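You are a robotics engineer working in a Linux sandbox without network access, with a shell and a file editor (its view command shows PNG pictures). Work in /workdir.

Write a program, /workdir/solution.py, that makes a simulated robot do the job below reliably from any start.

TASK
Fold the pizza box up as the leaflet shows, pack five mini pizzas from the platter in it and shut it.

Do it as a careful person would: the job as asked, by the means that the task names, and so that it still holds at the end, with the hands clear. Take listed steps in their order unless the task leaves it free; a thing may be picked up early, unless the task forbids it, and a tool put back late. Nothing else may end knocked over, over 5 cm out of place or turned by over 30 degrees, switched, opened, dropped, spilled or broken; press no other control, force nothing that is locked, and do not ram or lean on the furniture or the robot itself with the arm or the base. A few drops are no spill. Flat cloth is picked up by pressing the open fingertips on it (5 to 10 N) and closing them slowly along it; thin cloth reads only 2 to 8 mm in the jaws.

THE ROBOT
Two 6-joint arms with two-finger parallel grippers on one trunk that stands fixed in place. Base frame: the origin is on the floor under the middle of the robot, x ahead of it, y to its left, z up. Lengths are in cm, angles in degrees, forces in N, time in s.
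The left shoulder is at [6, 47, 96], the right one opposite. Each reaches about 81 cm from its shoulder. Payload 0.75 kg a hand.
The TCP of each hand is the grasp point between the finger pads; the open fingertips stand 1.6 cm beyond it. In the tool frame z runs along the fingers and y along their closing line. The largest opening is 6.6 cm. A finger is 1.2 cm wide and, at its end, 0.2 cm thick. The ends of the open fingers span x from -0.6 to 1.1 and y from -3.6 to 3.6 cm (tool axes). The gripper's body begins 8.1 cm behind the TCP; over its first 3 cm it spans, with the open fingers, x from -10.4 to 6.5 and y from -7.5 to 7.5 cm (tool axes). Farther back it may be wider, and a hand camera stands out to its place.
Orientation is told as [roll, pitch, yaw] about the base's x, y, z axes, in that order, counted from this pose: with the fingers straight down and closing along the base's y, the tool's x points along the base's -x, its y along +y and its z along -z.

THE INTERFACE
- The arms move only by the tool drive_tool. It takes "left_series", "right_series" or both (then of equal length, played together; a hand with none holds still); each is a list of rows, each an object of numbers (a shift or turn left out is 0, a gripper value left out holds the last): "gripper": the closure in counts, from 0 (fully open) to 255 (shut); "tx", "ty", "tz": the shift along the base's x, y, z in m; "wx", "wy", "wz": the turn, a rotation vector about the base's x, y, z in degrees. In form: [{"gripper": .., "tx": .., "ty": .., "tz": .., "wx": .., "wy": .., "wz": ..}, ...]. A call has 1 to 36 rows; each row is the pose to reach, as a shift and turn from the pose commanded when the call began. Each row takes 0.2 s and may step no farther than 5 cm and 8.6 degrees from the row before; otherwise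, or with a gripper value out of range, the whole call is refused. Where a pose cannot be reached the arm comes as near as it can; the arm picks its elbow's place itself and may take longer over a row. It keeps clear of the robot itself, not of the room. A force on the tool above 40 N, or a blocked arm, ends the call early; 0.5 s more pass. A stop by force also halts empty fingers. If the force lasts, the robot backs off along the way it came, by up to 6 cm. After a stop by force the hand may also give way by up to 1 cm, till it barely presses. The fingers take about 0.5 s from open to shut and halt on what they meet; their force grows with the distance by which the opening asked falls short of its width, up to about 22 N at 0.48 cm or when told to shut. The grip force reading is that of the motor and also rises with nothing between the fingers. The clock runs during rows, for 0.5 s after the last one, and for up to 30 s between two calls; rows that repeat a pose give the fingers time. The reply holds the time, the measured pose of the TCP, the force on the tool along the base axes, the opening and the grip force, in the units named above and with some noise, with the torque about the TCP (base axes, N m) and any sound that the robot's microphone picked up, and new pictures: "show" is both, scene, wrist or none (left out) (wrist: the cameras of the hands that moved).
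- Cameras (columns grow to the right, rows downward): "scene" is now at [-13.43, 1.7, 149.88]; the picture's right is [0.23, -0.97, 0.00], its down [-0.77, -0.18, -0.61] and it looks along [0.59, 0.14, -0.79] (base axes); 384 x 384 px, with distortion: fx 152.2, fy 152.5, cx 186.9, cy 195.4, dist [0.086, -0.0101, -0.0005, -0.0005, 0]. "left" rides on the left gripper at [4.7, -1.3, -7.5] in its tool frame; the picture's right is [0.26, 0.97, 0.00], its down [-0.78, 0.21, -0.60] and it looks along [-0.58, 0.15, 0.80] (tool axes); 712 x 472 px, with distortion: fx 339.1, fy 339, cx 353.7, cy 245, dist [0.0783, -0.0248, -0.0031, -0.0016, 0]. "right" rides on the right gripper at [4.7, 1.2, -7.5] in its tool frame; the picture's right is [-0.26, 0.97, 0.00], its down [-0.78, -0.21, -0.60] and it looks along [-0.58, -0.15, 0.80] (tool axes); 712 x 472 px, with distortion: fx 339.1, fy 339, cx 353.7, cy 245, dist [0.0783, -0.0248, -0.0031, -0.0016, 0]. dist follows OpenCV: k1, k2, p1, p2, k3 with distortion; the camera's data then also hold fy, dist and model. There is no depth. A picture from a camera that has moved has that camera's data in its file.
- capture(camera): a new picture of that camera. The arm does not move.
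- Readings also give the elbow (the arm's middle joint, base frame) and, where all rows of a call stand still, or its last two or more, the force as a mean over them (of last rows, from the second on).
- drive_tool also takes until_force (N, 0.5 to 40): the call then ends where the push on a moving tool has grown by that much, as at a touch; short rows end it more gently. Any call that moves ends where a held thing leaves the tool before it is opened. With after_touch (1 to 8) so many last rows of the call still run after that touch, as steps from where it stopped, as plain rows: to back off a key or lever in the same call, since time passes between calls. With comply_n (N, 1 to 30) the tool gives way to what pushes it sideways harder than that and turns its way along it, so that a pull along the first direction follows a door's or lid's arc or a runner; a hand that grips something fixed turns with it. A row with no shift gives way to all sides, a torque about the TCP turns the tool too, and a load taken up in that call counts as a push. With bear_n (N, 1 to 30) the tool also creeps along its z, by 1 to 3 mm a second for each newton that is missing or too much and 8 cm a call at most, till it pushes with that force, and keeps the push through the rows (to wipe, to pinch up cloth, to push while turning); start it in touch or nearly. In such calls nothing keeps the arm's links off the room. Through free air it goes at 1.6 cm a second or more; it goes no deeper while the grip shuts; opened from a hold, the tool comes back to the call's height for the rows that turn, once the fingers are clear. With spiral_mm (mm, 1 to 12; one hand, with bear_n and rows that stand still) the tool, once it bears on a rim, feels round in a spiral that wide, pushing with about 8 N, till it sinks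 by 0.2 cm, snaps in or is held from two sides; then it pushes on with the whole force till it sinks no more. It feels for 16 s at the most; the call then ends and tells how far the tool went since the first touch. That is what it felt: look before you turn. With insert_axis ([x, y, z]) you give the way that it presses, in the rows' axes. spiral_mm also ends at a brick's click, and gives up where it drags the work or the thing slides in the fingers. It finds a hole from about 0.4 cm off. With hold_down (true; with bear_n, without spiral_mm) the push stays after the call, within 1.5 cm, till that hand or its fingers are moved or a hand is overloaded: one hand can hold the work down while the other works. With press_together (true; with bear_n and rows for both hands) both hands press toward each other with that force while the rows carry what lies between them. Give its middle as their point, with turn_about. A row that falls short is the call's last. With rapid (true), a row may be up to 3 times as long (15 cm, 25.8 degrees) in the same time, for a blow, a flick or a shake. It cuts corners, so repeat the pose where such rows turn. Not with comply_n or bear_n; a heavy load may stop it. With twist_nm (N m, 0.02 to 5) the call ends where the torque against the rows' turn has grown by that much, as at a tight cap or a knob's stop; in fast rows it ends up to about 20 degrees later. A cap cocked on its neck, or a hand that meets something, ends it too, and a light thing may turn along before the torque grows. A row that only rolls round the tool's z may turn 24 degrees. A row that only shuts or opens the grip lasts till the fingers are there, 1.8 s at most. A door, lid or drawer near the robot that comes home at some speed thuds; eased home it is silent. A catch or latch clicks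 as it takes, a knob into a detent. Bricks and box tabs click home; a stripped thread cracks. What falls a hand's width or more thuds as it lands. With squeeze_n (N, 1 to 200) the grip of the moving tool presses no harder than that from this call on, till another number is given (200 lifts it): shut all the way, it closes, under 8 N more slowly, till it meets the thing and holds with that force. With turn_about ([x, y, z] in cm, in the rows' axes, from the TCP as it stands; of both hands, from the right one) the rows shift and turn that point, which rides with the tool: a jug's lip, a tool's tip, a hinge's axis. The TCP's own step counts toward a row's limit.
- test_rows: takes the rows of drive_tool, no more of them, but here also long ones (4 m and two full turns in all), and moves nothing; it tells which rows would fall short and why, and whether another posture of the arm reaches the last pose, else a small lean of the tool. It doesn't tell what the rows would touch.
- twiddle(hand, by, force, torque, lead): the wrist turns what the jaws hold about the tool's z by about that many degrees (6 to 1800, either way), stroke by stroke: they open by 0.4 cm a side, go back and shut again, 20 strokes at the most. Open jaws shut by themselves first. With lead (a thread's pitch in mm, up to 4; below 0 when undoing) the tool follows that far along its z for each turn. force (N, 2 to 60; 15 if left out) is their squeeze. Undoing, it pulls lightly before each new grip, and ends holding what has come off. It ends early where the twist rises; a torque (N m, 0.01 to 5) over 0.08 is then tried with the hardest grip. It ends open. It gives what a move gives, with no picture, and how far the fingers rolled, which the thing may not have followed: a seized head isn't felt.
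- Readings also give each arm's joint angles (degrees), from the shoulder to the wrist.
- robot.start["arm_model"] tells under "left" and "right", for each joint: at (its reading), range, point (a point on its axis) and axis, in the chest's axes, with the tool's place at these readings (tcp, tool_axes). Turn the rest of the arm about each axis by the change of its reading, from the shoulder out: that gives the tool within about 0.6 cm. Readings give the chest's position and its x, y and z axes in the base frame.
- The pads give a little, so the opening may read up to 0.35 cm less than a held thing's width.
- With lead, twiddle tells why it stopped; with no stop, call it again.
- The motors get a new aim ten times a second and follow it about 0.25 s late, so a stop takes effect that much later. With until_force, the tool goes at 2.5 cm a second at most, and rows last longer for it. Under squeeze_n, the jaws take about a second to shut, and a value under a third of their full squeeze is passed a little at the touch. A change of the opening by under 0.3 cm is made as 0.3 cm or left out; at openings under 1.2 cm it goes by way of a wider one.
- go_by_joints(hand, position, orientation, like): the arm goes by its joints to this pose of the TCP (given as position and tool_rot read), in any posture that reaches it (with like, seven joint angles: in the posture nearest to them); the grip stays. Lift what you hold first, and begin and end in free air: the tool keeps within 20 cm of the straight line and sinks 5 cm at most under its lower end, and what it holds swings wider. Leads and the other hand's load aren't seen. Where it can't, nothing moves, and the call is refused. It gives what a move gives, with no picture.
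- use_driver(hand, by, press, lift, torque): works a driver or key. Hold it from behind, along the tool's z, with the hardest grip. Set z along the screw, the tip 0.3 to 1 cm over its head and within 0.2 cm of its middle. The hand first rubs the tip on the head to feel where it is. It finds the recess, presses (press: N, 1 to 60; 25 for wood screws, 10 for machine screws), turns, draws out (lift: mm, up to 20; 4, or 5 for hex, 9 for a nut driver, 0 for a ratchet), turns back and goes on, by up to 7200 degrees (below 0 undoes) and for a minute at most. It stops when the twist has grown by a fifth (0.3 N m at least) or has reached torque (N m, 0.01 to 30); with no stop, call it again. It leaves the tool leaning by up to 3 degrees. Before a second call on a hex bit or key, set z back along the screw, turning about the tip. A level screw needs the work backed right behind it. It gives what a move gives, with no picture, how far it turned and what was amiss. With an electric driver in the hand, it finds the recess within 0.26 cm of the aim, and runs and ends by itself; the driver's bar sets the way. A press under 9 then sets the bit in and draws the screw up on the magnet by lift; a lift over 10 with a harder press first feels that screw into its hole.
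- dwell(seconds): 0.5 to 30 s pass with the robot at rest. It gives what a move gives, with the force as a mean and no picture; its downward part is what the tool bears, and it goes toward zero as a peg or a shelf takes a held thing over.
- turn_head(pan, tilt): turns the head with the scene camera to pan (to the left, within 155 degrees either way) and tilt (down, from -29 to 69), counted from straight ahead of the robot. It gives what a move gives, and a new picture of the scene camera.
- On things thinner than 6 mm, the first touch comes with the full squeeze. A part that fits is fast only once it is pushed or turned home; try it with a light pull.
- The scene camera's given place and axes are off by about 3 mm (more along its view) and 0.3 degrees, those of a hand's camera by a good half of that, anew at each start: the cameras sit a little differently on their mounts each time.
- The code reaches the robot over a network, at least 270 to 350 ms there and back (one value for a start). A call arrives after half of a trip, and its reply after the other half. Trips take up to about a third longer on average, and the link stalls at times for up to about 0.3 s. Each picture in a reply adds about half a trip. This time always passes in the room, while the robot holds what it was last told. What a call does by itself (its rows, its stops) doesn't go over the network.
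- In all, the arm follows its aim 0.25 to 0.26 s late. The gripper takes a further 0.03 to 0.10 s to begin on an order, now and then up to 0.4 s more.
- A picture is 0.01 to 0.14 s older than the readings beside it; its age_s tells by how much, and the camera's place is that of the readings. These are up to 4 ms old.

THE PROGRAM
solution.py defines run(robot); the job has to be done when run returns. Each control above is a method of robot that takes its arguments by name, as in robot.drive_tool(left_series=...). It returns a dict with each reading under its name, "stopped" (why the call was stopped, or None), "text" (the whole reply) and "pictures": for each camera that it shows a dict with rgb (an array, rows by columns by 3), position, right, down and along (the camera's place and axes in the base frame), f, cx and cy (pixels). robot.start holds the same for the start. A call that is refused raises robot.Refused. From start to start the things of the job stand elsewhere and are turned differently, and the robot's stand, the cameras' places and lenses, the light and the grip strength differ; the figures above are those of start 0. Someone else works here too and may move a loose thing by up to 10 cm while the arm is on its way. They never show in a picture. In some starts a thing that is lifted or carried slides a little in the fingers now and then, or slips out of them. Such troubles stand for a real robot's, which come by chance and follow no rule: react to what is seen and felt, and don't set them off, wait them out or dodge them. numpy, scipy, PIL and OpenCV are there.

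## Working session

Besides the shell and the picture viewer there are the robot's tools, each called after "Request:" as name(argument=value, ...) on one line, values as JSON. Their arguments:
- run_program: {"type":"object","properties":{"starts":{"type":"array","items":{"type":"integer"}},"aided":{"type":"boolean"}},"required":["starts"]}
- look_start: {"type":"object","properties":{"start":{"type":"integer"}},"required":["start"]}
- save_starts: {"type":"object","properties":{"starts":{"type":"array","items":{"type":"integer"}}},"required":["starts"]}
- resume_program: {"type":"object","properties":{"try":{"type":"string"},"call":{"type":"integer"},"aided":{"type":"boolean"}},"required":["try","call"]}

Start 0 reads:
clock: 0.0
left_position: [36.38, 20.56, 102.69]
left_tool_rot: [0.6, 0.6, -0.2]
left_ft_force: [-0.3, 0.2, -0.3]
left_torque: [0.01, -0.01, -0.02]
left_grip_width: 6.6
left_finger_force: 0.0
left_joint angles: [41.1, 9.1, 0.0, 84.8, -0.1, 87.0, 40.8]
left_elbow: [14.01, 39.99, 124.68]
right_position: [28.53, -4.32, 107.15]
right_tool_rot: [-0.9, 0.4, 0.2]
right_ft_force: [0.3, -0.8, -0.2]
right_torque: [-0.01, 0.03, -0.01]
right_grip_width: 6.6
right_finger_force: 0.0
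right_joint angles: [62.2, 28.7, 0.0, 46.6, 0.0, 105.7, 61.9]
right_elbow: [15.09, -29.72, 119.52]
chest position: [0.01, 0.0, 96.01]
chest axes: [[1.0, -0.0002, 0.0], [0.0002, 1.0, 0.0], [0.0, 0.0, 1.0]]
head pan, tilt: [13.1, 52.5]
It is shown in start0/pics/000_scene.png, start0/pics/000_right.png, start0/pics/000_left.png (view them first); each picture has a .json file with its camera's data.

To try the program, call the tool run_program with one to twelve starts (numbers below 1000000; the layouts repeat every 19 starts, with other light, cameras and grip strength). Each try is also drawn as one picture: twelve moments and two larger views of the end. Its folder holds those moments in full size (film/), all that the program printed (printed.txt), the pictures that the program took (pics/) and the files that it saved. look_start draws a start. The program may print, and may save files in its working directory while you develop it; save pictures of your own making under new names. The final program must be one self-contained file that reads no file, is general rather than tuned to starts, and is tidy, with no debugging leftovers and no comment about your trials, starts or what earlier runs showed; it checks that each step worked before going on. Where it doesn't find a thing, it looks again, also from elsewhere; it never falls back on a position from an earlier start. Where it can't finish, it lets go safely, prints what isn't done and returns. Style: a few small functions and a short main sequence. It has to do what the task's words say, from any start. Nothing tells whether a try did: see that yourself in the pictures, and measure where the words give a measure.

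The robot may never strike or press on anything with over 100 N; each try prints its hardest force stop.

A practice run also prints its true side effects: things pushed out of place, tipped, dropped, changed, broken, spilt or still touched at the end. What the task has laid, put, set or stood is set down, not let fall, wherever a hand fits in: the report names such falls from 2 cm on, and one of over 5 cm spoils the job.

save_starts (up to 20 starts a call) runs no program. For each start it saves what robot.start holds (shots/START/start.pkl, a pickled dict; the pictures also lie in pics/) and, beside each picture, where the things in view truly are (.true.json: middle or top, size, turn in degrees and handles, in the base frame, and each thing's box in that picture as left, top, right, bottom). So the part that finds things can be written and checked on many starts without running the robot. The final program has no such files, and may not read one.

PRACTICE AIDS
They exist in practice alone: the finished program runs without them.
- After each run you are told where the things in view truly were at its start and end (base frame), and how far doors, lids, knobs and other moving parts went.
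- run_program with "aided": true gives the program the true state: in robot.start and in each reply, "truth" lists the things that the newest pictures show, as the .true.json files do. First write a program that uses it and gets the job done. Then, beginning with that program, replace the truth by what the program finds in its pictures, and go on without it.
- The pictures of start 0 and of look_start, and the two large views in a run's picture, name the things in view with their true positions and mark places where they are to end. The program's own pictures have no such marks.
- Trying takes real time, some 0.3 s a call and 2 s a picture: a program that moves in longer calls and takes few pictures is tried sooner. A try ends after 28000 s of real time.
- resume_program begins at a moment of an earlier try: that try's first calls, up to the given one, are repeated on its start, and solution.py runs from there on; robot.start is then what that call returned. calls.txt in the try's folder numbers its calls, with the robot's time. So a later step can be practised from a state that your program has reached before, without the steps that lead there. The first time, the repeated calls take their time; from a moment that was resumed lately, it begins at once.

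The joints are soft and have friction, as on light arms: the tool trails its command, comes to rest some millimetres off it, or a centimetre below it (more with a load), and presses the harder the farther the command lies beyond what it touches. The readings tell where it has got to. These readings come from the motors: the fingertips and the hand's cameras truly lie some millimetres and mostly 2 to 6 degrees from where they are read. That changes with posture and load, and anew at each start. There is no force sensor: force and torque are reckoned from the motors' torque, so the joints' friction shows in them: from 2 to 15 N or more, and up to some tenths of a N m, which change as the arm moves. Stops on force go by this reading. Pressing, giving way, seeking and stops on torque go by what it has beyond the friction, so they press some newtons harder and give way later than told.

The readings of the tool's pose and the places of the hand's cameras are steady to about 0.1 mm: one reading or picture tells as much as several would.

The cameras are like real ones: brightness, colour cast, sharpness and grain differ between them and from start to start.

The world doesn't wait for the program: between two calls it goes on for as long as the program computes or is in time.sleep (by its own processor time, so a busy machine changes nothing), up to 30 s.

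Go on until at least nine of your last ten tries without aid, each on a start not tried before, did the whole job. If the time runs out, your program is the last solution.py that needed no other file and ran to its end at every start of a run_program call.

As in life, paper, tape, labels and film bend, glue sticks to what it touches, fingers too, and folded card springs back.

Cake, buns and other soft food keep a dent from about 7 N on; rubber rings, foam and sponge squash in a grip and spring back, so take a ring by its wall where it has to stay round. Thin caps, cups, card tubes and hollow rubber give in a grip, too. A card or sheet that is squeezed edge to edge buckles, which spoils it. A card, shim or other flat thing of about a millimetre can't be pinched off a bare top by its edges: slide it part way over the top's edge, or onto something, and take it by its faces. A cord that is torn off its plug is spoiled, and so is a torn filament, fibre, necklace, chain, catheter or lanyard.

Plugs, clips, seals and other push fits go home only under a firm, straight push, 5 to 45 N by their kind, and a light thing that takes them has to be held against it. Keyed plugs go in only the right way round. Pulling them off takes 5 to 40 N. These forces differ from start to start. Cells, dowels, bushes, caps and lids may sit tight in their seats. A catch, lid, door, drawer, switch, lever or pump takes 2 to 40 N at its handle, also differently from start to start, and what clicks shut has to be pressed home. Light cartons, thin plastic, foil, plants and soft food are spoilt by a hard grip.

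```bash
cd /workdir; ls -laR . | head -50; for f in start0/pics/*.json; do echo $f; cat $f; echo; done; nproc; free -g; python3 -V; pip list 2>/dev/null
```

```text
.:
total 16
drwxr-xr-x  4 agent agent 4096 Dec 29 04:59 .
drwxr-xr-x 22 root  root  4096 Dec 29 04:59 ..
drwxr-xr-x  2 agent agent 4096 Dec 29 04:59 pics
drwxr-xr-x  3 agent agent 4096 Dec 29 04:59 start0

./pics:
total 8
drwxr-xr-x 2 agent agent 4096 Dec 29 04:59 .
drwxr-xr-x 4 agent agent 4096 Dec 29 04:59 ..

./start0:
total 12
drwxr-xr-x 3 agent agent 4096 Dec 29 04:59 .
drwxr-xr-x 4 agent agent 4096 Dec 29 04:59 ..
drwxr-xr-x 2 agent agent 4096 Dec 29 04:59 pics

./start0/pics:
total 1028
drwxr-xr-x 2 agent agent   4096 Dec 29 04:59 .
drwxr-xr-x 3 agent agent   4096 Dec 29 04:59 ..
-rw-r--r-- 1 agent agent    276 Jan  1  1970 000_left.json
-rw-r--r-- 1 agent agent 406326 Jan  1  1970 000_left.png
-rw-r--r-- 1 agent agent    276 Jan  1  1970 000_right.json
-rw-r--r-- 1 agent agent 385106 Jan  1  1970 000_right.png
-rw-r--r-- 1 agent agent    273 Jan  1  1970 000_scene.json
-rw-r--r-- 1 agent agent 232573 Jan  1  1970 000_scene.png
start0/pics/000_left.json
{"position": [31.76, 19.22, 110.31], "right": [-0.2524, 0.9675, 0.0124], "down": [0.7825, 0.1966, 0.5908], "along": [0.5691, 0.1589, -0.8067], "f": 339.1, "cx": 353.7, "cy": 245.0, "fy": 339.0, "dist": [0.0783, -0.0248, -0.0031, -0.0016, 0], "model": "radial", "age_s": 0.043}
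start0/pics/000_right.json
{"position": [23.96, -3.03, 114.7], "right": [0.2522, 0.9675, -0.0172], "down": [0.7807, -0.1929, 0.5944], "along": [0.5717, -0.1633, -0.804], "f": 339.1, "cx": 353.7, "cy": 245.0, "fy": 339.0, "dist": [0.0783, -0.0248, -0.0031, -0.0016, 0], "model": "radial", "age_s": 0.042}
start0/pics/000_scene.json
{"position": [-13.43, 1.7, 149.88], "right": [0.2264, -0.974, 0.0], "down": [-0.7725, -0.1796, -0.6091], "along": [0.5933, 0.1379, -0.7931], "f": 152.2, "cx": 186.9, "cy": 195.4, "fy": 152.5, "dist": [0.086, -0.0101, -0.0005, -0.0005, 0], "model": "radial", "age_s": 0.047}
2
               total        used        free      shared  buff/cache   available
Mem:               3           0           3           0           0           3
Swap:              0           0           0
Python 3.13.15
```

View /workdir/start0/pics/000_scene.png

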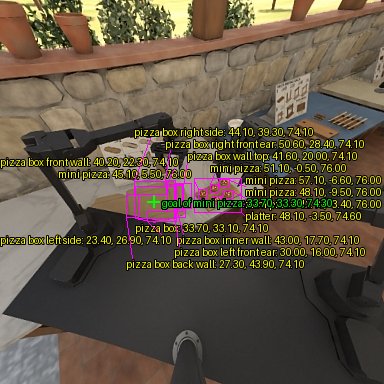

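View /workdir/start0/pics/000_right.png

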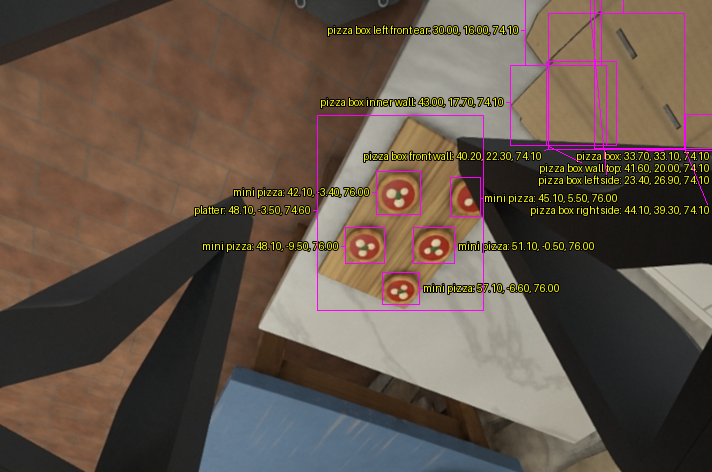

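View /workdir/start0/pics/000_left.png

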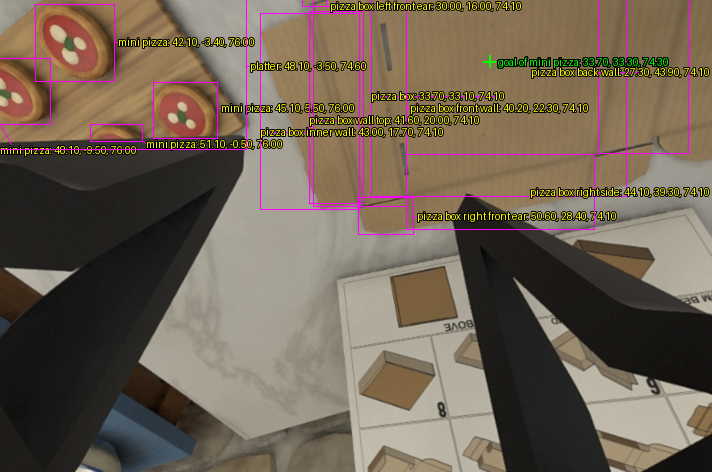

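Request:
save_starts(starts=[0,1,2,3,4,5,6,7,8,9,10,11,12,13,14,15,16,17,18])

```text
shots/0: start.pkl, pics/000_scene.true.json, pics/000_right.true.json, pics/000_left.true.json
shots/1: start.pkl, pics/000_scene.true.json, pics/000_right.true.json, pics/000_left.true.json
shots/2: start.pkl, pics/000_scene.true.json, pics/000_right.true.json, pics/000_left.true.json
shots/3: start.pkl, pics/000_scene.true.json, pics/000_right.true.json, pics/000_left.true.json
shots/4: start.pkl, pics/000_scene.true.json, pics/000_right.true.json, pics/000_left.true.json
shots/5: start.pkl, pics/000_scene.true.json, pics/000_right.true.json, pics/000_left.true.json
shots/6: start.pkl, pics/000_scene.true.json, pics/000_right.true.json, pics/000_left.true.json
shots/7: start.pkl, pics/000_scene.true.json, pics/000_right.true.json, pics/000_left.true.json
shots/8: start.pkl, pics/000_scene.true.json, pics/000_right.true.json, pics/000_left.true.json
shots/9: start.pkl, pics/000_scene.true.json, pics/000_right.true.json, pics/000_left.true.json
shots/10: start.pkl, pics/000_scene.true.json, pics/000_right.true.json, pics/000_left.true.json
shots/11: start.pkl, pics/000_scene.true.json, pics/000_right.true.json, pics/000_left.true.json
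shots/12: start.pkl, pics/000_scene.true.json, pics/000_right.true.json, pics/000_left.true.json
shots/13: start.pkl, pics/000_scene.true.json, pics/000_right.true.json, pics/000_left.true.json
shots/14: start.pkl, pics/000_scene.true.json, pics/000_right.true.json, pics/000_left.true.json
shots/15: start.pkl, pics/000_scene.true.json, pics/000_right.true.json, pics/000_left.true.json
shots/16: start.pkl, pics/000_scene.true.json, pics/000_right.true.json, pics/000_left.true.json
shots/17: start.pkl, pics/000_scene.true.json, pics/000_right.true.json, pics/000_left.true.json
shots/18: start.pkl, pics/000_scene.true.json, pics/000_right.true.json, pics/000_left.true.json
```

Request:
look_start(start=1)

```text
clock: 0.0
left_position: [35.12, 1.36, 99.84]
left_tool_rot: [0.9, 0.7, -0.3]
left_ft_force: [2.1, -3.0, 0.4]
left_torque: [0.05, 0.05, 0.02]
left_grip_width: 6.59
left_finger_force: 0.0
left_joint angles: [57.4, 44.5, 0.0, 32.9, 0.2, 103.8, 57.1]
left_elbow: [19.61, 25.7, 113.2]
right_position: [33.53, -24.92, 107.65]
right_tool_rot: [-0.5, 0.6, 0.1]
right_ft_force: [0.2, -0.3, 0.4]
right_torque: [0.0, 0.01, 0.02]
right_grip_width: 6.59
right_finger_force: 0.1
right_joint angles: [38.7, -0.7, 0.0, 87.7, 0.0, 93.8, 38.6]
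right_elbow: [10.4, -43.51, 126.11]
chest position: [-0.02, -0.0, 96.0]
chest axes: [[1.0, 0.0, 0.0], [0.0, 1.0, 0.0], [0.0, 0.0, 1.0]]
head pan, tilt: [-5.0, 55.3]
pictures: runs/002_start1/pics/000_scene.png, runs/002_start1/pics/000_right.png, runs/002_start1/pics/000_left.png
```

```bash
cd /workdir; ls shots/0 shots/0/pics; cat shots/0/pics/000_scene.true.json; python3 -c "
import pickle
s=pickle.load(open('shots/0/start.pkl','rb'))
for k,v in s.items():
    if k=='pictures':
        for c,p in v.items(): print(c,{a:(b if a!='rgb' else b.shape) for a,b in p.items()})
    else: print(k,':',v)
import cv2, scipy, numpy; print(cv2.__version__, scipy.__version__, numpy.__version__)
"; python3 -c "import matplotlib; print(matplotlib.__version__)"; python3 -c "import mujoco"; which gcc g++ cc
```

```text
shots/0:
pics
start.pkl

shots/0/pics:
000_left.json
000_left.png
000_left.true.json
000_right.json
000_right.png
000_right.true.json
000_scene.json
000_scene.png
000_scene.true.json
{"time_s": 0.0, "things": [{"name": "pizza box", "centre": [33.7, 33.1, 74.1], "size": [19.3, 20.3, 0.3], "yaw": 31.0, "tilt": 0, "foot_top_z": [74.0, 74.3], "box": [135, 186, 175, 218]}, {"name": "mini pizza", "centre": [48.1, -9.5, 76.0], "size": [5.4, 5.3, 1.6], "yaw": 75.0, "tilt": 0, "foot_top_z": [75.2, 76.8], "box": [223, 190, 233, 198]}, {"name": "pizza box inside", "top": [33.7, 33.3, 74.3], "size": [16.6, 16.6], "yaw": 31.0}, {"name": "mini pizza", "centre": [45.1, 5.5, 76.0], "size": [5.4, 5.3, 1.6], "yaw": -135.0, "tilt": 0, "foot_top_z": [75.2, 76.8], "box": [198, 189, 207, 198]}, {"name": "mini pizza", "centre": [51.1, -0.5, 76.0], "size": [5.4, 5.3, 1.6], "yaw": 5.0, "tilt": 0, "foot_top_z": [75.2, 76.8], "box": [210, 184, 218, 192]}, {"name": "mini pizza", "centre": [42.1, -3.4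, 76.0], "size": [5.4, 5.3, 1.6], "yaw": -65.0, "tilt": 0, "foot_top_z": [75.2, 76.8], "box": [212, 196, 221, 205]}, {"name": "mini pizza", "centre": [57.1, -6.6, 76.0], "size": [5.4, 5.3, 1.6], "yaw": 145.0, "tilt": 0, "foot_top_z": [75.2, 76.8], "box": [219, 179, 229, 186]}, {"name": "pizza box front wall", "centre": [40.2, 22.3, 74.1], "moves": "turns", "axis": [-0.86, -0.52, 0.0], "pivot": [39.0, 24.4, 74.1], "now": -0.0, "shut_open": [90.0, 0.0], "box": [167, 184, 182, 211]}, {"name": "pizza box wall top", "centre": [41.6, 20.0, 74.1], "moves": "turns", "axis": [-0.86, -0.52, 0.0], "pivot": [41.5, 20.3, 74.1], "now": 0.0, "shut_open": [90.0, 0.0], "box": [174, 185, 183, 208]}, {"name": "pizza box inner wall", "centre": [43.0, 17.7, 74.1], "handles": [[43.8, 16.3, 74.1]], "moves": "turns", "axis": [-0.86, -0.52, 0.0], "pivot": [41.8, 19.7, 74.1], "now": 0.0, "shut_open": [90.0, 0.0], "box": [176, 183, 191, 208]}, {"name": "pizza box left front ear", "centre": [30.0, 16.0, 74.1], "handles": [[32.0, 14.5, 74.1]], "moves": "turns", "axis": [-0.86, -0.52, 0.0], "pivot": [28.4, 18.5, 74.1], "now": -0.0, "shut_open": [90.0, 0.0], "box": [174, 208, 185, 217]}, {"name": "pizza box left side", "centre": [23.4, 26.9, 74.1], "moves": "turns", "axis": [-0.52, 0.86, 0.0], "pivot": [25.5, 28.1, 74.1], "now": 0.0, "shut_open": [90.0, 0.0], "box": [147, 211, 176, 221]}, {"name": "pizza box right front ear", "centre": [50.6, 28.4, 74.1], "handles": [[51.4, 26.2, 74.1]], "moves": "turns", "axis": [-0.86, -0.52, 0.0], "pivot": [49.2, 31.0, 74.1], "now": -0.0, "shut_open": [90.0, 0.0], "box": [165, 180, 175, 186]}, {"name": "pizza box right side", "centre": [44.1, 39.3, 74.1], "moves": "turns", "axis": [0.52, -0.86, 0.0], "pivot": [42.0, 38.1, 74.1], "now": 0.0, "shut_open": [90.0, 0.0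], "box": [134, 181, 166, 194]}, {"name": "pizza box back wall", "centre": [27.3, 43.9, 74.1], "moves": "turns", "axis": [0.86, 0.52, 0.0], "pivot": [28.5, 41.8, 74.1], "now": -0.0, "shut_open": [90.0, 0.0], "box": [126, 194, 138, 217]}, {"name": "platter", "centre": [48.1, -3.5, 74.6], "size": [15.6, 25.0, 1.2], "yaw": -135.0, "tilt": 0, "foot_top_z": [74.0, 75.2], "box": [194, 178, 241, 212]}]}stopped : None
text : clock: 0.0
left_position: [36.38, 20.56, 102.69]
left_tool_rot: [0.6, 0.6, -0.2]
left_ft_force: [-0.3, 0.2, -0.3]
left_torque: [0.01, -0.01, -0.02]
left_grip_width: 6.6
left_finger_force: 0.0
left_joint angles: [41.1, 9.1, 0.0, 84.8, -0.1, 87.0, 40.8]
left_elbow: [14.01, 39.99, 124.68]
right_position: [28.53, -4.32, 107.15]
right_tool_rot: [-0.9, 0.4, 0.2]
right_ft_force: [0.3, -0.8, -0.2]
right_torque: [-0.01, 0.03, -0.01]
right_grip_width: 6.6
right_finger_force: 0.0
right_joint angles: [62.2, 28.7, 0.0, 46.6, 0.0, 105.7, 61.9]
right_elbow: [15.09, -29.72, 119.52]
chest position: [0.01, 0.0, 96.01]
chest axes: [[1.0, -0.0002, 0.0], [0.0002, 1.0, 0.0], [0.0, 0.0, 1.0]]
head pan, tilt: [13.1, 52.5]
clock : 0.0
left_position : [36.38, 20.56, 102.69]
left_tool_rot : [0.6, 0.6, -0.2]
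left_ft_force : [-0.3, 0.2, -0.3]
left_torque : [0.01, -0.01, -0.02]
left_grip_width : 6.6
left_finger_force : 0.0
left_joint angles : [41.1, 9.1, 0.0, 84.8, -0.1, 87.0, 40.8]
left_elbow : [14.01, 39.99, 124.68]
right_position : [28.53, -4.32, 107.15]
right_tool_rot : [-0.9, 0.4, 0.2]
right_ft_force : [0.3, -0.8, -0.2]
right_torque : [-0.01, 0.03, -0.01]
right_grip_width : 6.6
right_finger_force : 0.0
right_joint angles : [62.2, 28.7, 0.0, 46.6, 0.0, 105.7, 61.9]
right_elbow : [15.09, -29.72, 119.52]
chest position : [0.01, 0.0, 96.01]
chest axes : [[1.0, -0.0002, 0.0], [0.0002, 1.0, 0.0], [0.0, 0.0, 1.0]]
head pan, tilt : [13.1, 52.5]
scene {'position': array([-13.43,   1.7 , 149.88]), 'right': array([ 0.2264, -0.974 ,  0.    ]), 'down': array([-0.7725, -0.1796, -0.6091]), 'along': array([ 0.5933,  0.1379, -0.7931]), 'f': 152.2, 'cx': 186.9, 'cy': 195.4, 'fy': 152.5, 'dist': array([ 0.086 , -0.0101, -0.0005, -0.0005,  0.    ]), 'model': 'radial', 'age_s': 0.047, 'rgb': (384, 384, 3)}
right {'position': array([ 23.96,  -3.03, 114.7 ]), 'right': array([ 0.2522,  0.9675, -0.0172]), 'down': array([ 0.7807, -0.1929,  0.5944]), 'along': array([ 0.5717, -0.1633, -0.804 ]), 'f': 339.1, 'cx': 353.7, 'cy': 245.0, 'fy': 339.0, 'dist': array([ 0.0783, -0.0248, -0.0031, -0.0016,  0.    ]), 'model': 'radial', 'age_s': 0.042, 'rgb': (472, 712, 3)}
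left {'position': array([ 31.76,  19.22, 110.31]), 'right': array([-0.2524,  0.9675,  0.0124]), 'down': array([0.7825, 0.1966, 0.5908]), 'along': array([ 0.5691,  0.1589, -0.8067]), 'f': 339.1, 'cx': 353.7, 'cy': 245.0, 'fy': 339.0, 'dist': array([ 0.0783, -0.0248, -0.0031, -0.0016,  0.    ]), 'model': 'radial', 'age_s': 0.043, 'rgb': (472, 712, 3)}
arm_model : {'left': {'at': [41.06, 9.09, 0.0, 84.75, -0.06, 87.03, 40.85], 'range': [[-175.0, 175.0], [-104.0, 70.0], [0.0, 0.0], [2.0, 178.0], [-175.0, 175.0], [-105.0, 126.0], [-175.0, 175.0]], 'point': [[6.0, 47.0, -4.8], [6.0, 47.0, 0.0], [6.0, 47.0, 0.0], [14.01, 40.02, 28.68], [29.05, 26.91, 27.34], [36.58, 20.36, 26.67], [36.46, 20.47, 16.2]], 'axis': [[0.0, 0.0, -1.0], [0.6569, 0.754, 0.0], [0.0, 0.0, 0.0], [0.6569, 0.754, 0.0], [-0.7523, 0.6554, 0.067], [0.657, 0.7539, 0.001], [0.0108, -0.0108, 0.9999]], 'slides': [False, False, False, False, False, False, False], 'tcp': [36.37, 20.58, 6.7], 'tool_axes': [[-0.9999, 0.003, 0.0101], [0.0031, 0.9999, 0.0108], [-0.01, 0.0108, -0.9999]]}, 'right': {'at': [62.2, 28.65, 0.0, 46.59, -0.01, 105.72, 61.89], 'range': [[-175.0, 175.0], [-104.0, 70.0], [0.0, 0.0], [2.0, 178.0], [-175.0, 175.0], [-105.0, 126.0], [-175.0, 175.0]], 'point': [[6.0, -47.0, -4.81], [6.0, -47.0, 0.0], [6.0, -47.0, 0.0], [15.15, -29.65, 23.47], [24.17, -12.54, 28.57], [28.68, -3.99, 31.11], [28.6, -4.15, 20.64]], 'axis': [[0.0, 0.0, 1.0], [-0.8846, 0.4664, 0.0], [0.0, 0.0, 0.0], [-0.8846, 0.4664, 0.0], [0.451, 0.8554, 0.2547], [-0.8845, 0.4665, -0.0001], [-0.0077, -0.0149, -0.9999]], 'slides': [False, False, False, False, False, False, False], 'tcp': [28.53, -4.29, 11.14], 'tool_axes': [[-1.0, -0.0044, 0.007], [-0.0045, 0.9999, -0.0149], [-0.0069, -0.0149, -0.9999]]}}
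4.12.0 1.16.1 2.3.5Traceback (most recent call last):
  File "<string>", line 1, in <module>
    import matplotlib; print(matplotlib.__version__)
    ^^^^^^^^^^^^^^^^^
ModuleNotFoundError: No module named 'matplotlib'
which: no gcc in (/usr/local/sbin:/usr/local/bin:/usr/sbin:/usr/bin:/sbin:/bin)
which: no g++ in (/usr/local/sbin:/usr/local/bin:/usr/sbin:/usr/bin:/sbin:/bin)
which: no cc in (/usr/local/sbin:/usr/local/bin:/usr/sbin:/usr/bin:/sbin:/bin)
```

```bash
cd /workdir; mkdir -p tmp; python3 -c "
import pickle, numpy as np, cv2
ims=[]
for i in range(19):
    s=pickle.load(open(f'shots/{i}/start.pkl','rb'))
    im=s['pictures']['scene']['rgb'][:,:,::-1].copy()
    cv2.putText(im,str(i),(5,20),0,0.7,(0,255,255),2)
    ims.append(im)
ims.append(ims[0]*0)
cv2.imwrite('tmp/all.png',np.vstack([np.hstack(ims[i*5:i*5+5]) for i in range(4)]))
"
```

```text
(no output)
```

View /workdir/tmp/all.png

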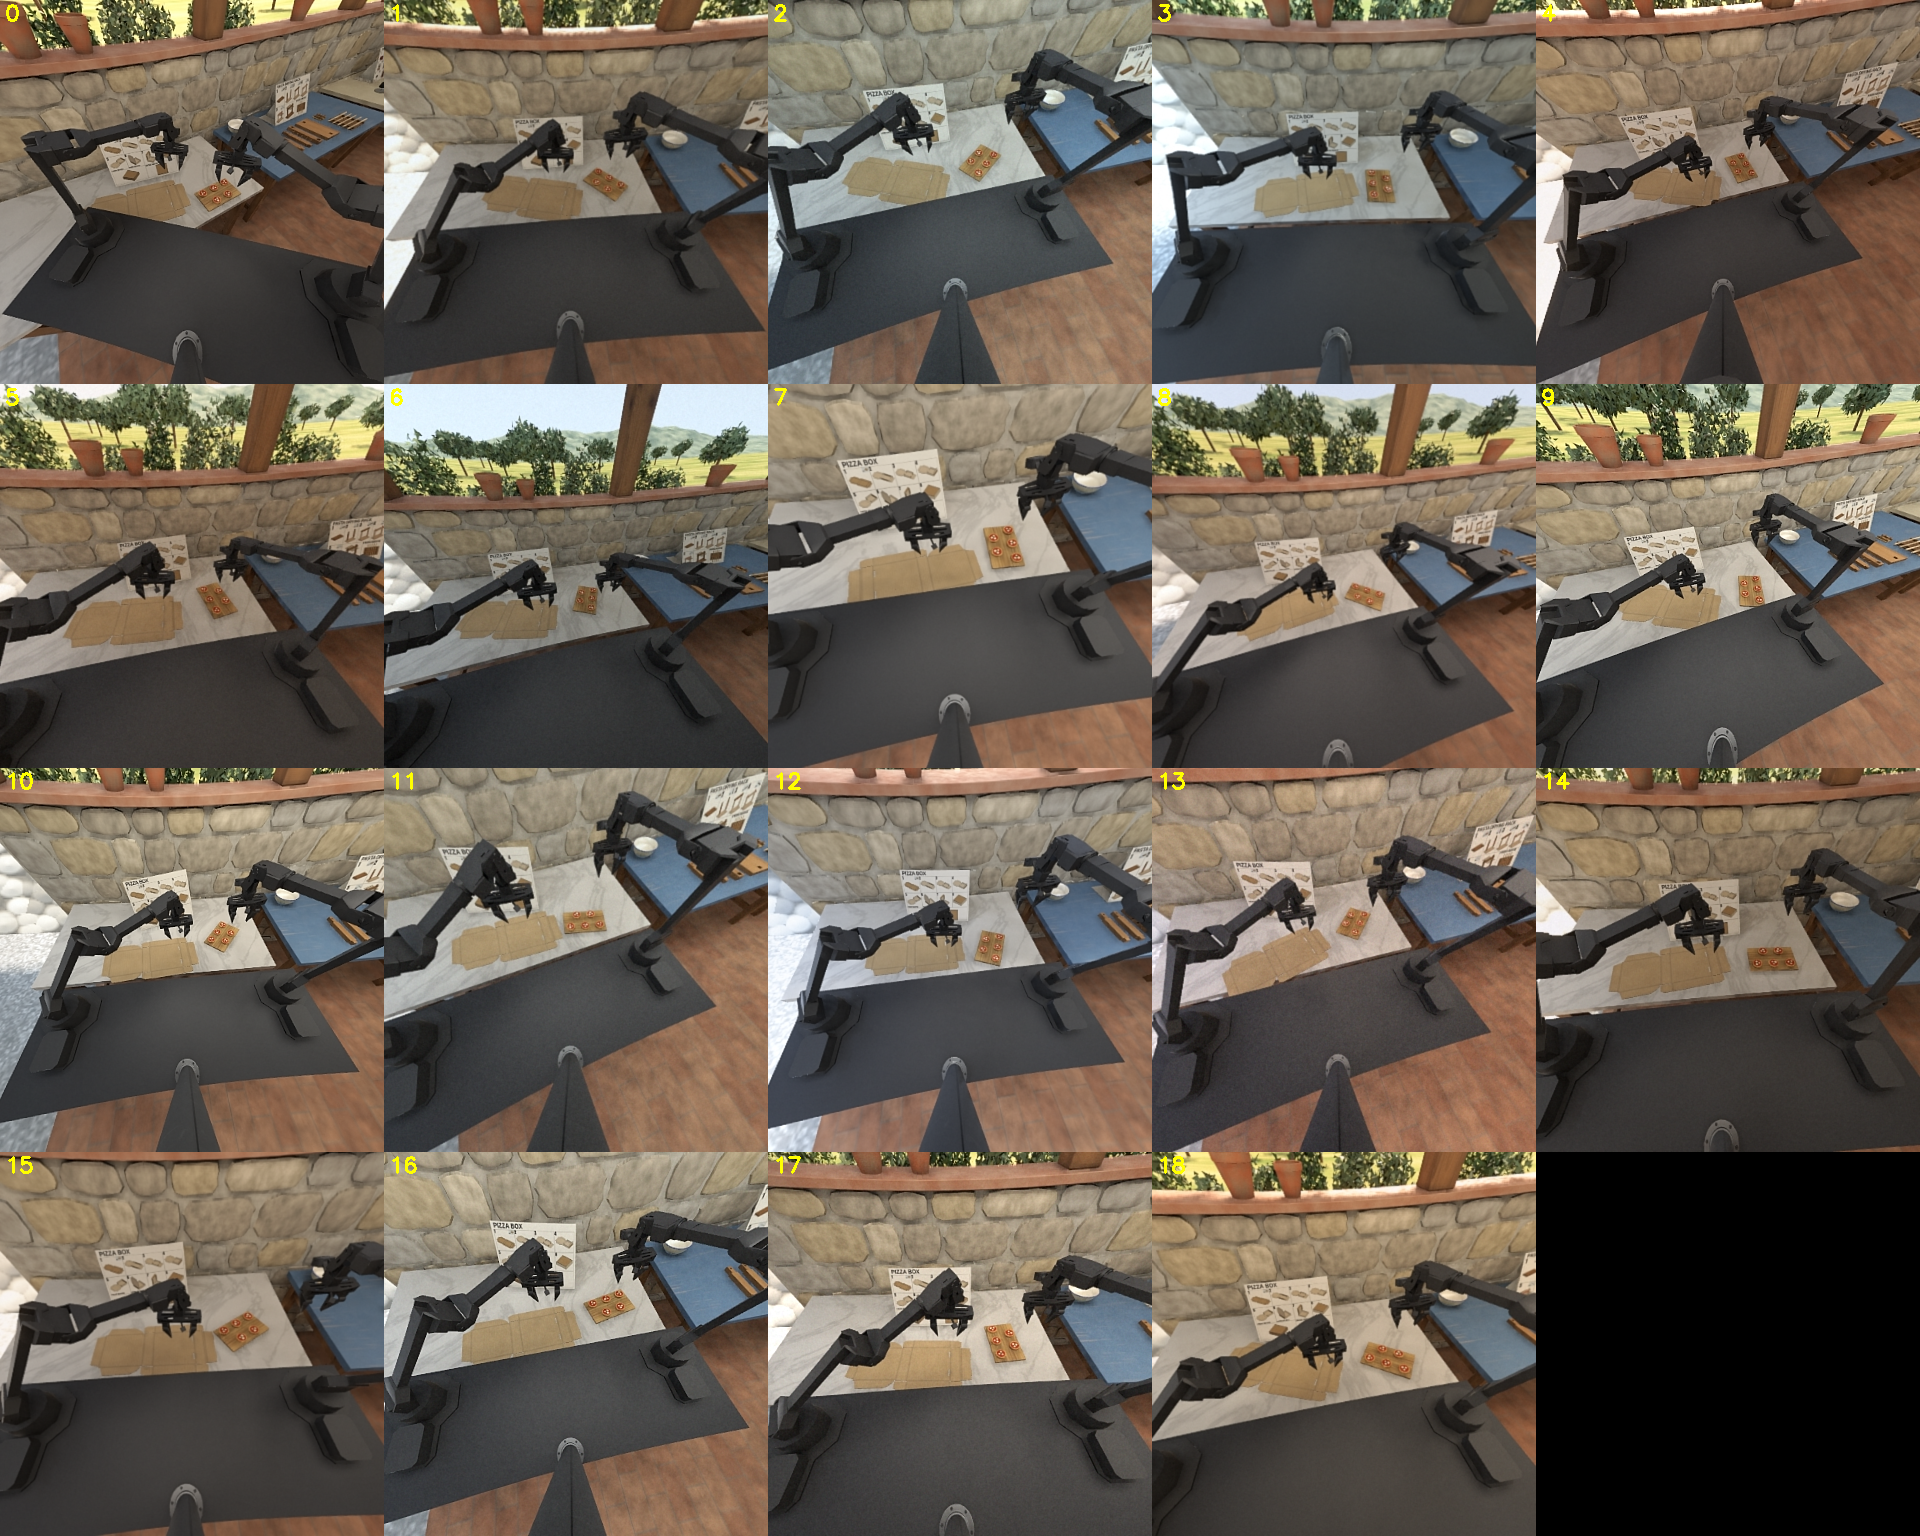

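```bash
cd /workdir; python3 -c "
import json,pickle
for i in range(19):
    T={}
    for c in ['scene','left','right']:
        for t in json.load(open(f'shots/{i}/pics/000_{c}.true.json'))['things']:
            T[t['name']]=t
    b=T['pizza box'];p=T['platter']
    s=pickle.load(open(f'shots/{i}/start.pkl','rb'))
    print(i,b['centre'],b['yaw'],b['size'],'platter',p['centre'],p['yaw'],p['size'],T['mini pizza']['size'],s['left_position'],s['right_position'], s['arm_model']['left']['point'][1],s['chest position'])
    names=set(T)
print(names)
for t in json.load(open(f'shots/1/pics/000_scene.true.json'))['things']: print(t)
"
```

```text
0 [33.7, 33.1, 74.1] 31.0 [19.3, 20.3, 0.3] platter [48.1, -3.5, 74.6] -135.0 [15.6, 25.0, 1.2] [5.4, 5.3, 1.6] [36.38, 20.56, 102.69] [28.53, -4.32, 107.15] [6.0, 47.0, 0.0] [0.01, 0.0, 96.01]Traceback (most recent call last):
  File "<string>", line 8, in <module>
    b=T['pizza box'];p=T['platter']
                       ~^^^^^^^^^^^
KeyError: 'platter'
```

View /workdir/runs/002_start1/pics/000_left.png

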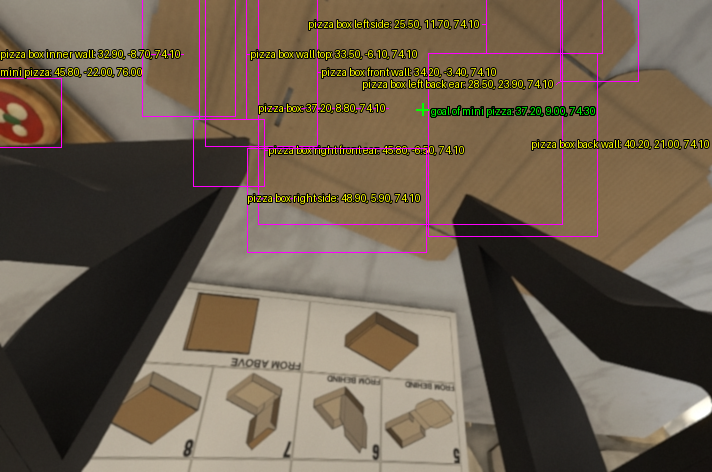

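```bash
cd /workdir; python3 -c "
import json,pickle
names=set()
for i in range(19):
    T={}
    for c in ['scene','left','right']:
        for t in json.load(open(f'shots/{i}/pics/000_{c}.true.json'))['things']:
            T[t['name']]=t
    b=T['pizza box'];p=T.get('platter',{})
    s=pickle.load(open(f'shots/{i}/start.pkl','rb'))
    print(i,b['centre'],b['yaw'],b['size'],'platter',p.get('centre'),p.get('yaw'),p.get('size'),T['mini pizza']['size'],s['left_position'],s['right_position'], s['arm_model']['left']['point'][1],s['chest position'])
    names|=set(T)
print(names)
for t in json.load(open(f'shots/1/pics/000_scene.true.json'))['things']: print(t)
"
```

```text
0 [33.7, 33.1, 74.1] 31.0 [19.3, 20.3, 0.3] platter [48.1, -3.5, 74.6] -135.0 [15.6, 25.0, 1.2] [5.4, 5.3, 1.6] [36.38, 20.56, 102.69] [28.53, -4.32, 107.15] [6.0, 47.0, 0.0] [0.01, 0.0, 96.01]
1 [37.2, 8.8, 74.1] -14.0 [19.3, 20.3, 0.3] platter None None None [5.4, 5.3, 1.6] [35.12, 1.36, 99.84] [33.53, -24.92, 107.65] [6.0, 47.0, 0.0] [-0.02, -0.0, 96.0]
2 [36.3, 11.6, 74.1] -23.0 [19.3, 20.3, 0.3] platter [41.2, -30.9, 74.6] 39.0 [15.6, 25.0, 1.2] [5.4, 5.3, 1.6] [35.08, 3.04, 99.18] [38.83, -42.45, 102.93] [6.0, 47.0, 0.0] [-0.01, -0.01, 96.02]
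3 [45.9, 6.6, 74.1] 10.0 [19.3, 20.3, 0.3] platter [47.5, -27.4, 74.6] -94.0 [15.6, 25.0, 1.2] [5.4, 5.3, 1.6] [34.62, 6.5, 97.92] [45.28, -35.74, 102.52] [6.0, 47.0, 0.0] [-0.02, -0.01, 96.01]
4 [40.0, 5.6, 74.1] -21.0 [19.3, 20.3, 0.3] platter [45.7, -32.3, 74.6] 95.0 [15.6, 25.0, 1.2] [5.4, 5.3, 1.6] [28.72, -1.59, 94.37] [38.15, -35.07, 99.04] [6.0, 47.0, 0.0] [0.01, 0.0, 96.0]
5 [41.7, 12.0, 74.1] -5.0 [19.3, 20.3, 0.3] platter [47.1, -30.3, 74.6] -79.0 [15.6, 25.0, 1.2] [5.4, 5.3, 1.6] [28.66, 2.98, 104.91] [40.07, -30.94, 97.76] [6.0, 47.0, 0.0] [0.02, 0.01, 96.01]
6 [46.6, 15.2, 74.1] -12.0 [19.3, 20.3, 0.3] platter [52.3, -27.8, 74.6] 66.0 [15.6, 25.0, 1.2] [5.4, 5.3, 1.6] [28.67, 2.48, 103.55] [36.92, -33.31, 97.57] [6.0, 47.0, 0.0] [0.0, -0.01, 96.0]
7 [30.2, 18.2, 74.1] -175.0 [19.3, 20.3, 0.3] platter [40.9, -33.9, 74.6] 87.0 [15.6, 25.0, 1.2] [5.4, 5.3, 1.6] [28.72, 1.24, 94.52] [31.94, -35.3, 102.4] [6.0, 47.0, 0.0] [-0.01, -0.01, 96.01]
8 [43.7, 5.3, 74.1] 6.0 [19.3, 20.3, 0.3] platter [38.6, -35.2, 74.6] 141.0 [15.6, 25.0, 1.2] [5.4, 5.3, 1.6] [28.4, -4.38, 94.33] [38.11, -46.21, 102.46] [6.0, 47.0, 0.0] [-0.0, 0.01, 96.0]
9 [37.5, 3.2, 74.1] -27.0 [19.3, 20.3, 0.3] platter None None None [5.4, 5.3, 1.6] [28.67, -1.96, 94.38] [40.66, -43.41, 106.42] [6.0, 47.0, 0.0] [0.01, 0.0, 96.0]
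10 [38.8, 8.1, 74.1] 4.0 [19.3, 20.3, 0.3] platter None None None [5.4, 5.3, 1.6] [35.24, -0.15, 96.92] [35.22, -30.19, 104.36] [6.0, 47.0, 0.0] [-0.01, -0.0, 96.0]
11 [45.9, 2.0, 74.1] -3.0 [19.3, 20.3, 0.3] platter [41.5, -33.8, 74.6] -17.0 [15.6, 25.0, 1.2] [5.4, 5.3, 1.6] [28.83, 0.86, 105.4] [39.97, -40.98, 104.1] [6.0, 47.0, 0.0] [-0.01, 0.01, 96.0]
12 [40.1, 6.6, 74.1] -1.0 [19.3, 20.3, 0.3] platter None None None [5.4, 5.3, 1.6] [28.63, -2.07, 94.45] [34.93, -38.88, 107.43] [6.0, 47.0, 0.0] [-0.0, -0.01, 96.0]
13 [40.6, 9.8, 74.1] 18.0 [19.3, 20.3, 0.3] platter None None None [5.4, 5.3, 1.6] [35.17, 1.25, 96.9] [34.17, -35.0, 105.02] [6.0, 47.0, 0.0] [-0.0, 0.01, 96.01]
14 [45.0, 10.9, 74.1] 7.0 [19.3, 20.3, 0.3] platter [44.4, -33.2, 74.6] -4.0 [15.6, 25.0, 1.2] [5.4, 5.3, 1.6] [28.69, 2.45, 103.84] [46.42, -37.69, 103.29] [6.0, 47.0, 0.0] [0.0, 0.0, 96.0]
15 [36.1, 2.5, 74.1] -1.0 [19.3, 20.3, 0.3] platter None None None [5.4, 5.3, 1.6] [28.65, -1.21, 94.36] [32.3, -48.54, 100.86] [6.0, 47.0, 0.0] [0.0, -0.0, 96.0]
16 [34.3, 5.0, 74.1] 2.0 [19.3, 20.3, 0.3] platter [43.1, -35.5, 74.6] -167.0 [15.6, 25.0, 1.2] [5.4, 5.3, 1.6] [35.21, -0.54, 97.29] [36.3, -35.69, 99.24] [6.0, 47.0, 0.0] [-0.01, 0.01, 96.01]
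17 [35.2, 9.3, 74.1] -4.0 [19.3, 20.3, 0.3] platter [45.8, -30.0, 74.6] -86.0 [15.6, 25.0, 1.2] [5.4, 5.3, 1.6] [28.72, -1.16, 103.73] [33.15, -33.52, 102.88] [6.0, 47.0, 0.0] [0.01, -0.02, 95.99]
18 [42.4, 7.4, 74.1] -22.0 [19.3, 20.3, 0.3] platter [40.2, -37.5, 74.6] -34.0 [15.6, 25.0, 1.2] [5.4, 5.3, 1.6] [28.33, -4.52, 94.3] [34.6, -36.3, 103.77] [6.0, 47.0, 0.0] [0.0, 0.01, 96.0]
{'pizza box lid', 'platter', 'mini pizza', 'pizza box right lid wing', 'pizza box left side', 'pizza box inside', 'pizza box right front ear', 'pizza box front wall', 'pizza box', 'pizza box inner wall', 'pizza box right back ear', 'pizza box wall top', 'pizza box left front ear', 'pizza box right side', 'pizza box lid flap', 'pizza box left back ear', 'pizza box back wall', 'pizza box left lid wing'}
{'name': 'pizza box', 'centre': [37.2, 8.8, 74.1], 'size': [19.3, 20.3, 0.3], 'yaw': -14.0, 'tilt': 0, 'foot_top_z': [74.0, 74.3], 'box': [142, 183, 183, 214]}
{'name': 'mini pizza', 'centre': [42.3, -36.9, 76.0], 'size': [5.4, 5.3, 1.6], 'yaw': 53.0, 'tilt': 0, 'foot_top_z': [75.2, 76.8], 'box': [232, 181, 241, 189]}
{'name': 'pizza box inside', 'top': [37.2, 9.0, 74.3], 'size': [16.6, 16.6], 'yaw': -14.0}
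{'name': 'mini pizza', 'centre': [39.5, -27.9, 76.0], 'size': [5.4, 5.3, 1.6], 'yaw': -17.0, 'tilt': 0, 'foot_top_z': [75.2, 76.8], 'box': [219, 186, 228, 193]}
{'name': 'mini pizza', 'centre': [45.8, -22.0, 76.0], 'size': [5.4, 5.3, 1.6], 'yaw': -157.0, 'tilt': 0, 'foot_top_z': [75.2, 76.8], 'box': [208, 178, 216, 186]}
{'name': 'mini pizza', 'centre': [48.4, -31.1, 76.0], 'size': [5.4, 5.3, 1.6], 'yaw': -87.0, 'tilt': 0, 'foot_top_z': [75.2, 76.8], 'box': [221, 174, 229, 182]}
{'name': 'mini pizza', 'centre': [54.6, -25.2, 76.0], 'size': [5.4, 5.3, 1.6], 'yaw': 133.0, 'tilt': 0, 'foot_top_z': [75.2, 76.8], 'box': [210, 168, 218, 175]}
{'name': 'pizza box front wall', 'centre': [34.2, -3.4, 74.1], 'moves': 'turns', 'axis': [-0.97, 0.24, 0.0], 'pivot': [34.8, -1.1, 74.1], 'now': -0.0, 'shut_open': [90.0, 0.0], 'box': [178, 187, 191, 216]}
{'name': 'pizza box wall top', 'centre': [33.5, -6.1, 74.1], 'moves': 'turns', 'axis': [-0.97, 0.24, 0.0], 'pivot': [33.6, -5.7, 74.1], 'now': -0.0, 'shut_open': [90.0, 0.0], 'box': [186, 189, 192, 216]}
{'name': 'pizza box inner wall', 'centre': [32.9, -8.7, 74.1], 'handles': [[32.5, -10.2, 74.1]], 'moves': 'turns', 'axis': [-0.97, 0.24, 0.0], 'pivot': [33.4, -6.4, 74.1], 'now': 0.0, 'shut_open': [90.0, 0.0], 'box': [187, 189, 199, 216]}
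{'name': 'pizza box left front ear', 'centre': [22.4, -0.7, 74.1], 'handles': [[22.8, -3.1, 74.1]], 'moves': 'turns', 'axis': [-0.97, 0.24, 0.0], 'pivot': [23.1, 2.2, 74.1], 'now': -0.0, 'shut_open': [90.0, 0.0], 'box': [176, 215, 187, 219]}
{'name': 'pizza box right front ear', 'centre': [45.8, -6.5, 74.1], 'handles': [[44.9, -8.6, 74.1]], 'moves': 'turns', 'axis': [-0.97, 0.24, 0.0], 'pivot': [46.6, -3.6, 74.1], 'now': -0.0, 'shut_open': [90.0, 0.0], 'box': [183, 182, 193, 189]}
{'name': 'pizza box left side', 'centre': [25.5, 11.7, 74.1], 'moves': 'turns', 'axis': [0.24, 0.97, 0.0], 'pivot': [27.8, 11.1, 74.1], 'now': 0.0, 'shut_open': [90.0, 0.0], 'box': [140, 210, 177, 220]}
{'name': 'pizza box right side', 'centre': [48.9, 5.9, 74.1], 'moves': 'turns', 'axis': [-0.24, -0.97, 0.0], 'pivot': [46.6, 6.5, 74.1], 'now': 0.0, 'shut_open': [90.0, 0.0], 'box': [153, 178, 184, 187]}
{'name': 'pizza box back wall', 'centre': [40.2, 21.0, 74.1], 'moves': 'turns', 'axis': [0.97, -0.24, 0.0], 'pivot': [39.7, 18.7, 74.1], 'now': -0.0, 'shut_open': [90.0, 0.0], 'box': [135, 183, 152, 209]}
{'name': 'pizza box left back ear', 'centre': [28.5, 23.9, 74.1], 'handles': [[30.0, 25.6, 74.1]], 'moves': 'turns', 'axis': [0.97, -0.24, 0.0], 'pivot': [27.8, 21.3, 74.1], 'now': 0.0, 'shut_open': [90.0, 0.0], 'box': [132, 208, 143, 217]}
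```

```bash
cd /workdir; cat > solution.py <<'EOF'
import numpy as np, json
from scipy.spatial.transform import Rotation as Rot
R0 = np.diag([-1.0, 1.0, -1.0])
def rot_of(rpy): return Rot.from_euler('xyz', rpy, degrees=True).as_matrix() @ R0
def run(robot):
    s = robot.start
    def show(r):
        print(r['text'])
    r = robot.go_by_joints(hand='left', position=[30, 22, 112], orientation=[0, 0, 0]); show(r)
    r = robot.capture(camera='left'); print(json.dumps(r.get('truth')))
    r = robot.go_by_joints(hand='left', position=[42, 12, 104], orientation=[0, -25, 0]); show(r)
    r = robot.capture(camera='left')
    r = robot.go_by_joints(hand='left', position=[45, 12, 100], orientation=[0, -70, 0]); show(r)
    r = robot.capture(camera='left')
    r = robot.go_by_joints(hand='left', position=[42, 12, 104], orientation=[0, -45, 0]); show(r)
    r = robot.capture(camera='left')
    r = robot.go_by_joints(hand='left', position=[38, 20, 110], orientation=[0, 0, 180]); show(r)
    r = robot.capture(camera='left'); print(json.dumps(r.get('truth')))
    r = robot.capture(camera='scene'); print(json.dumps(r.get('truth')))
EOF
```

```text
(no output)
```

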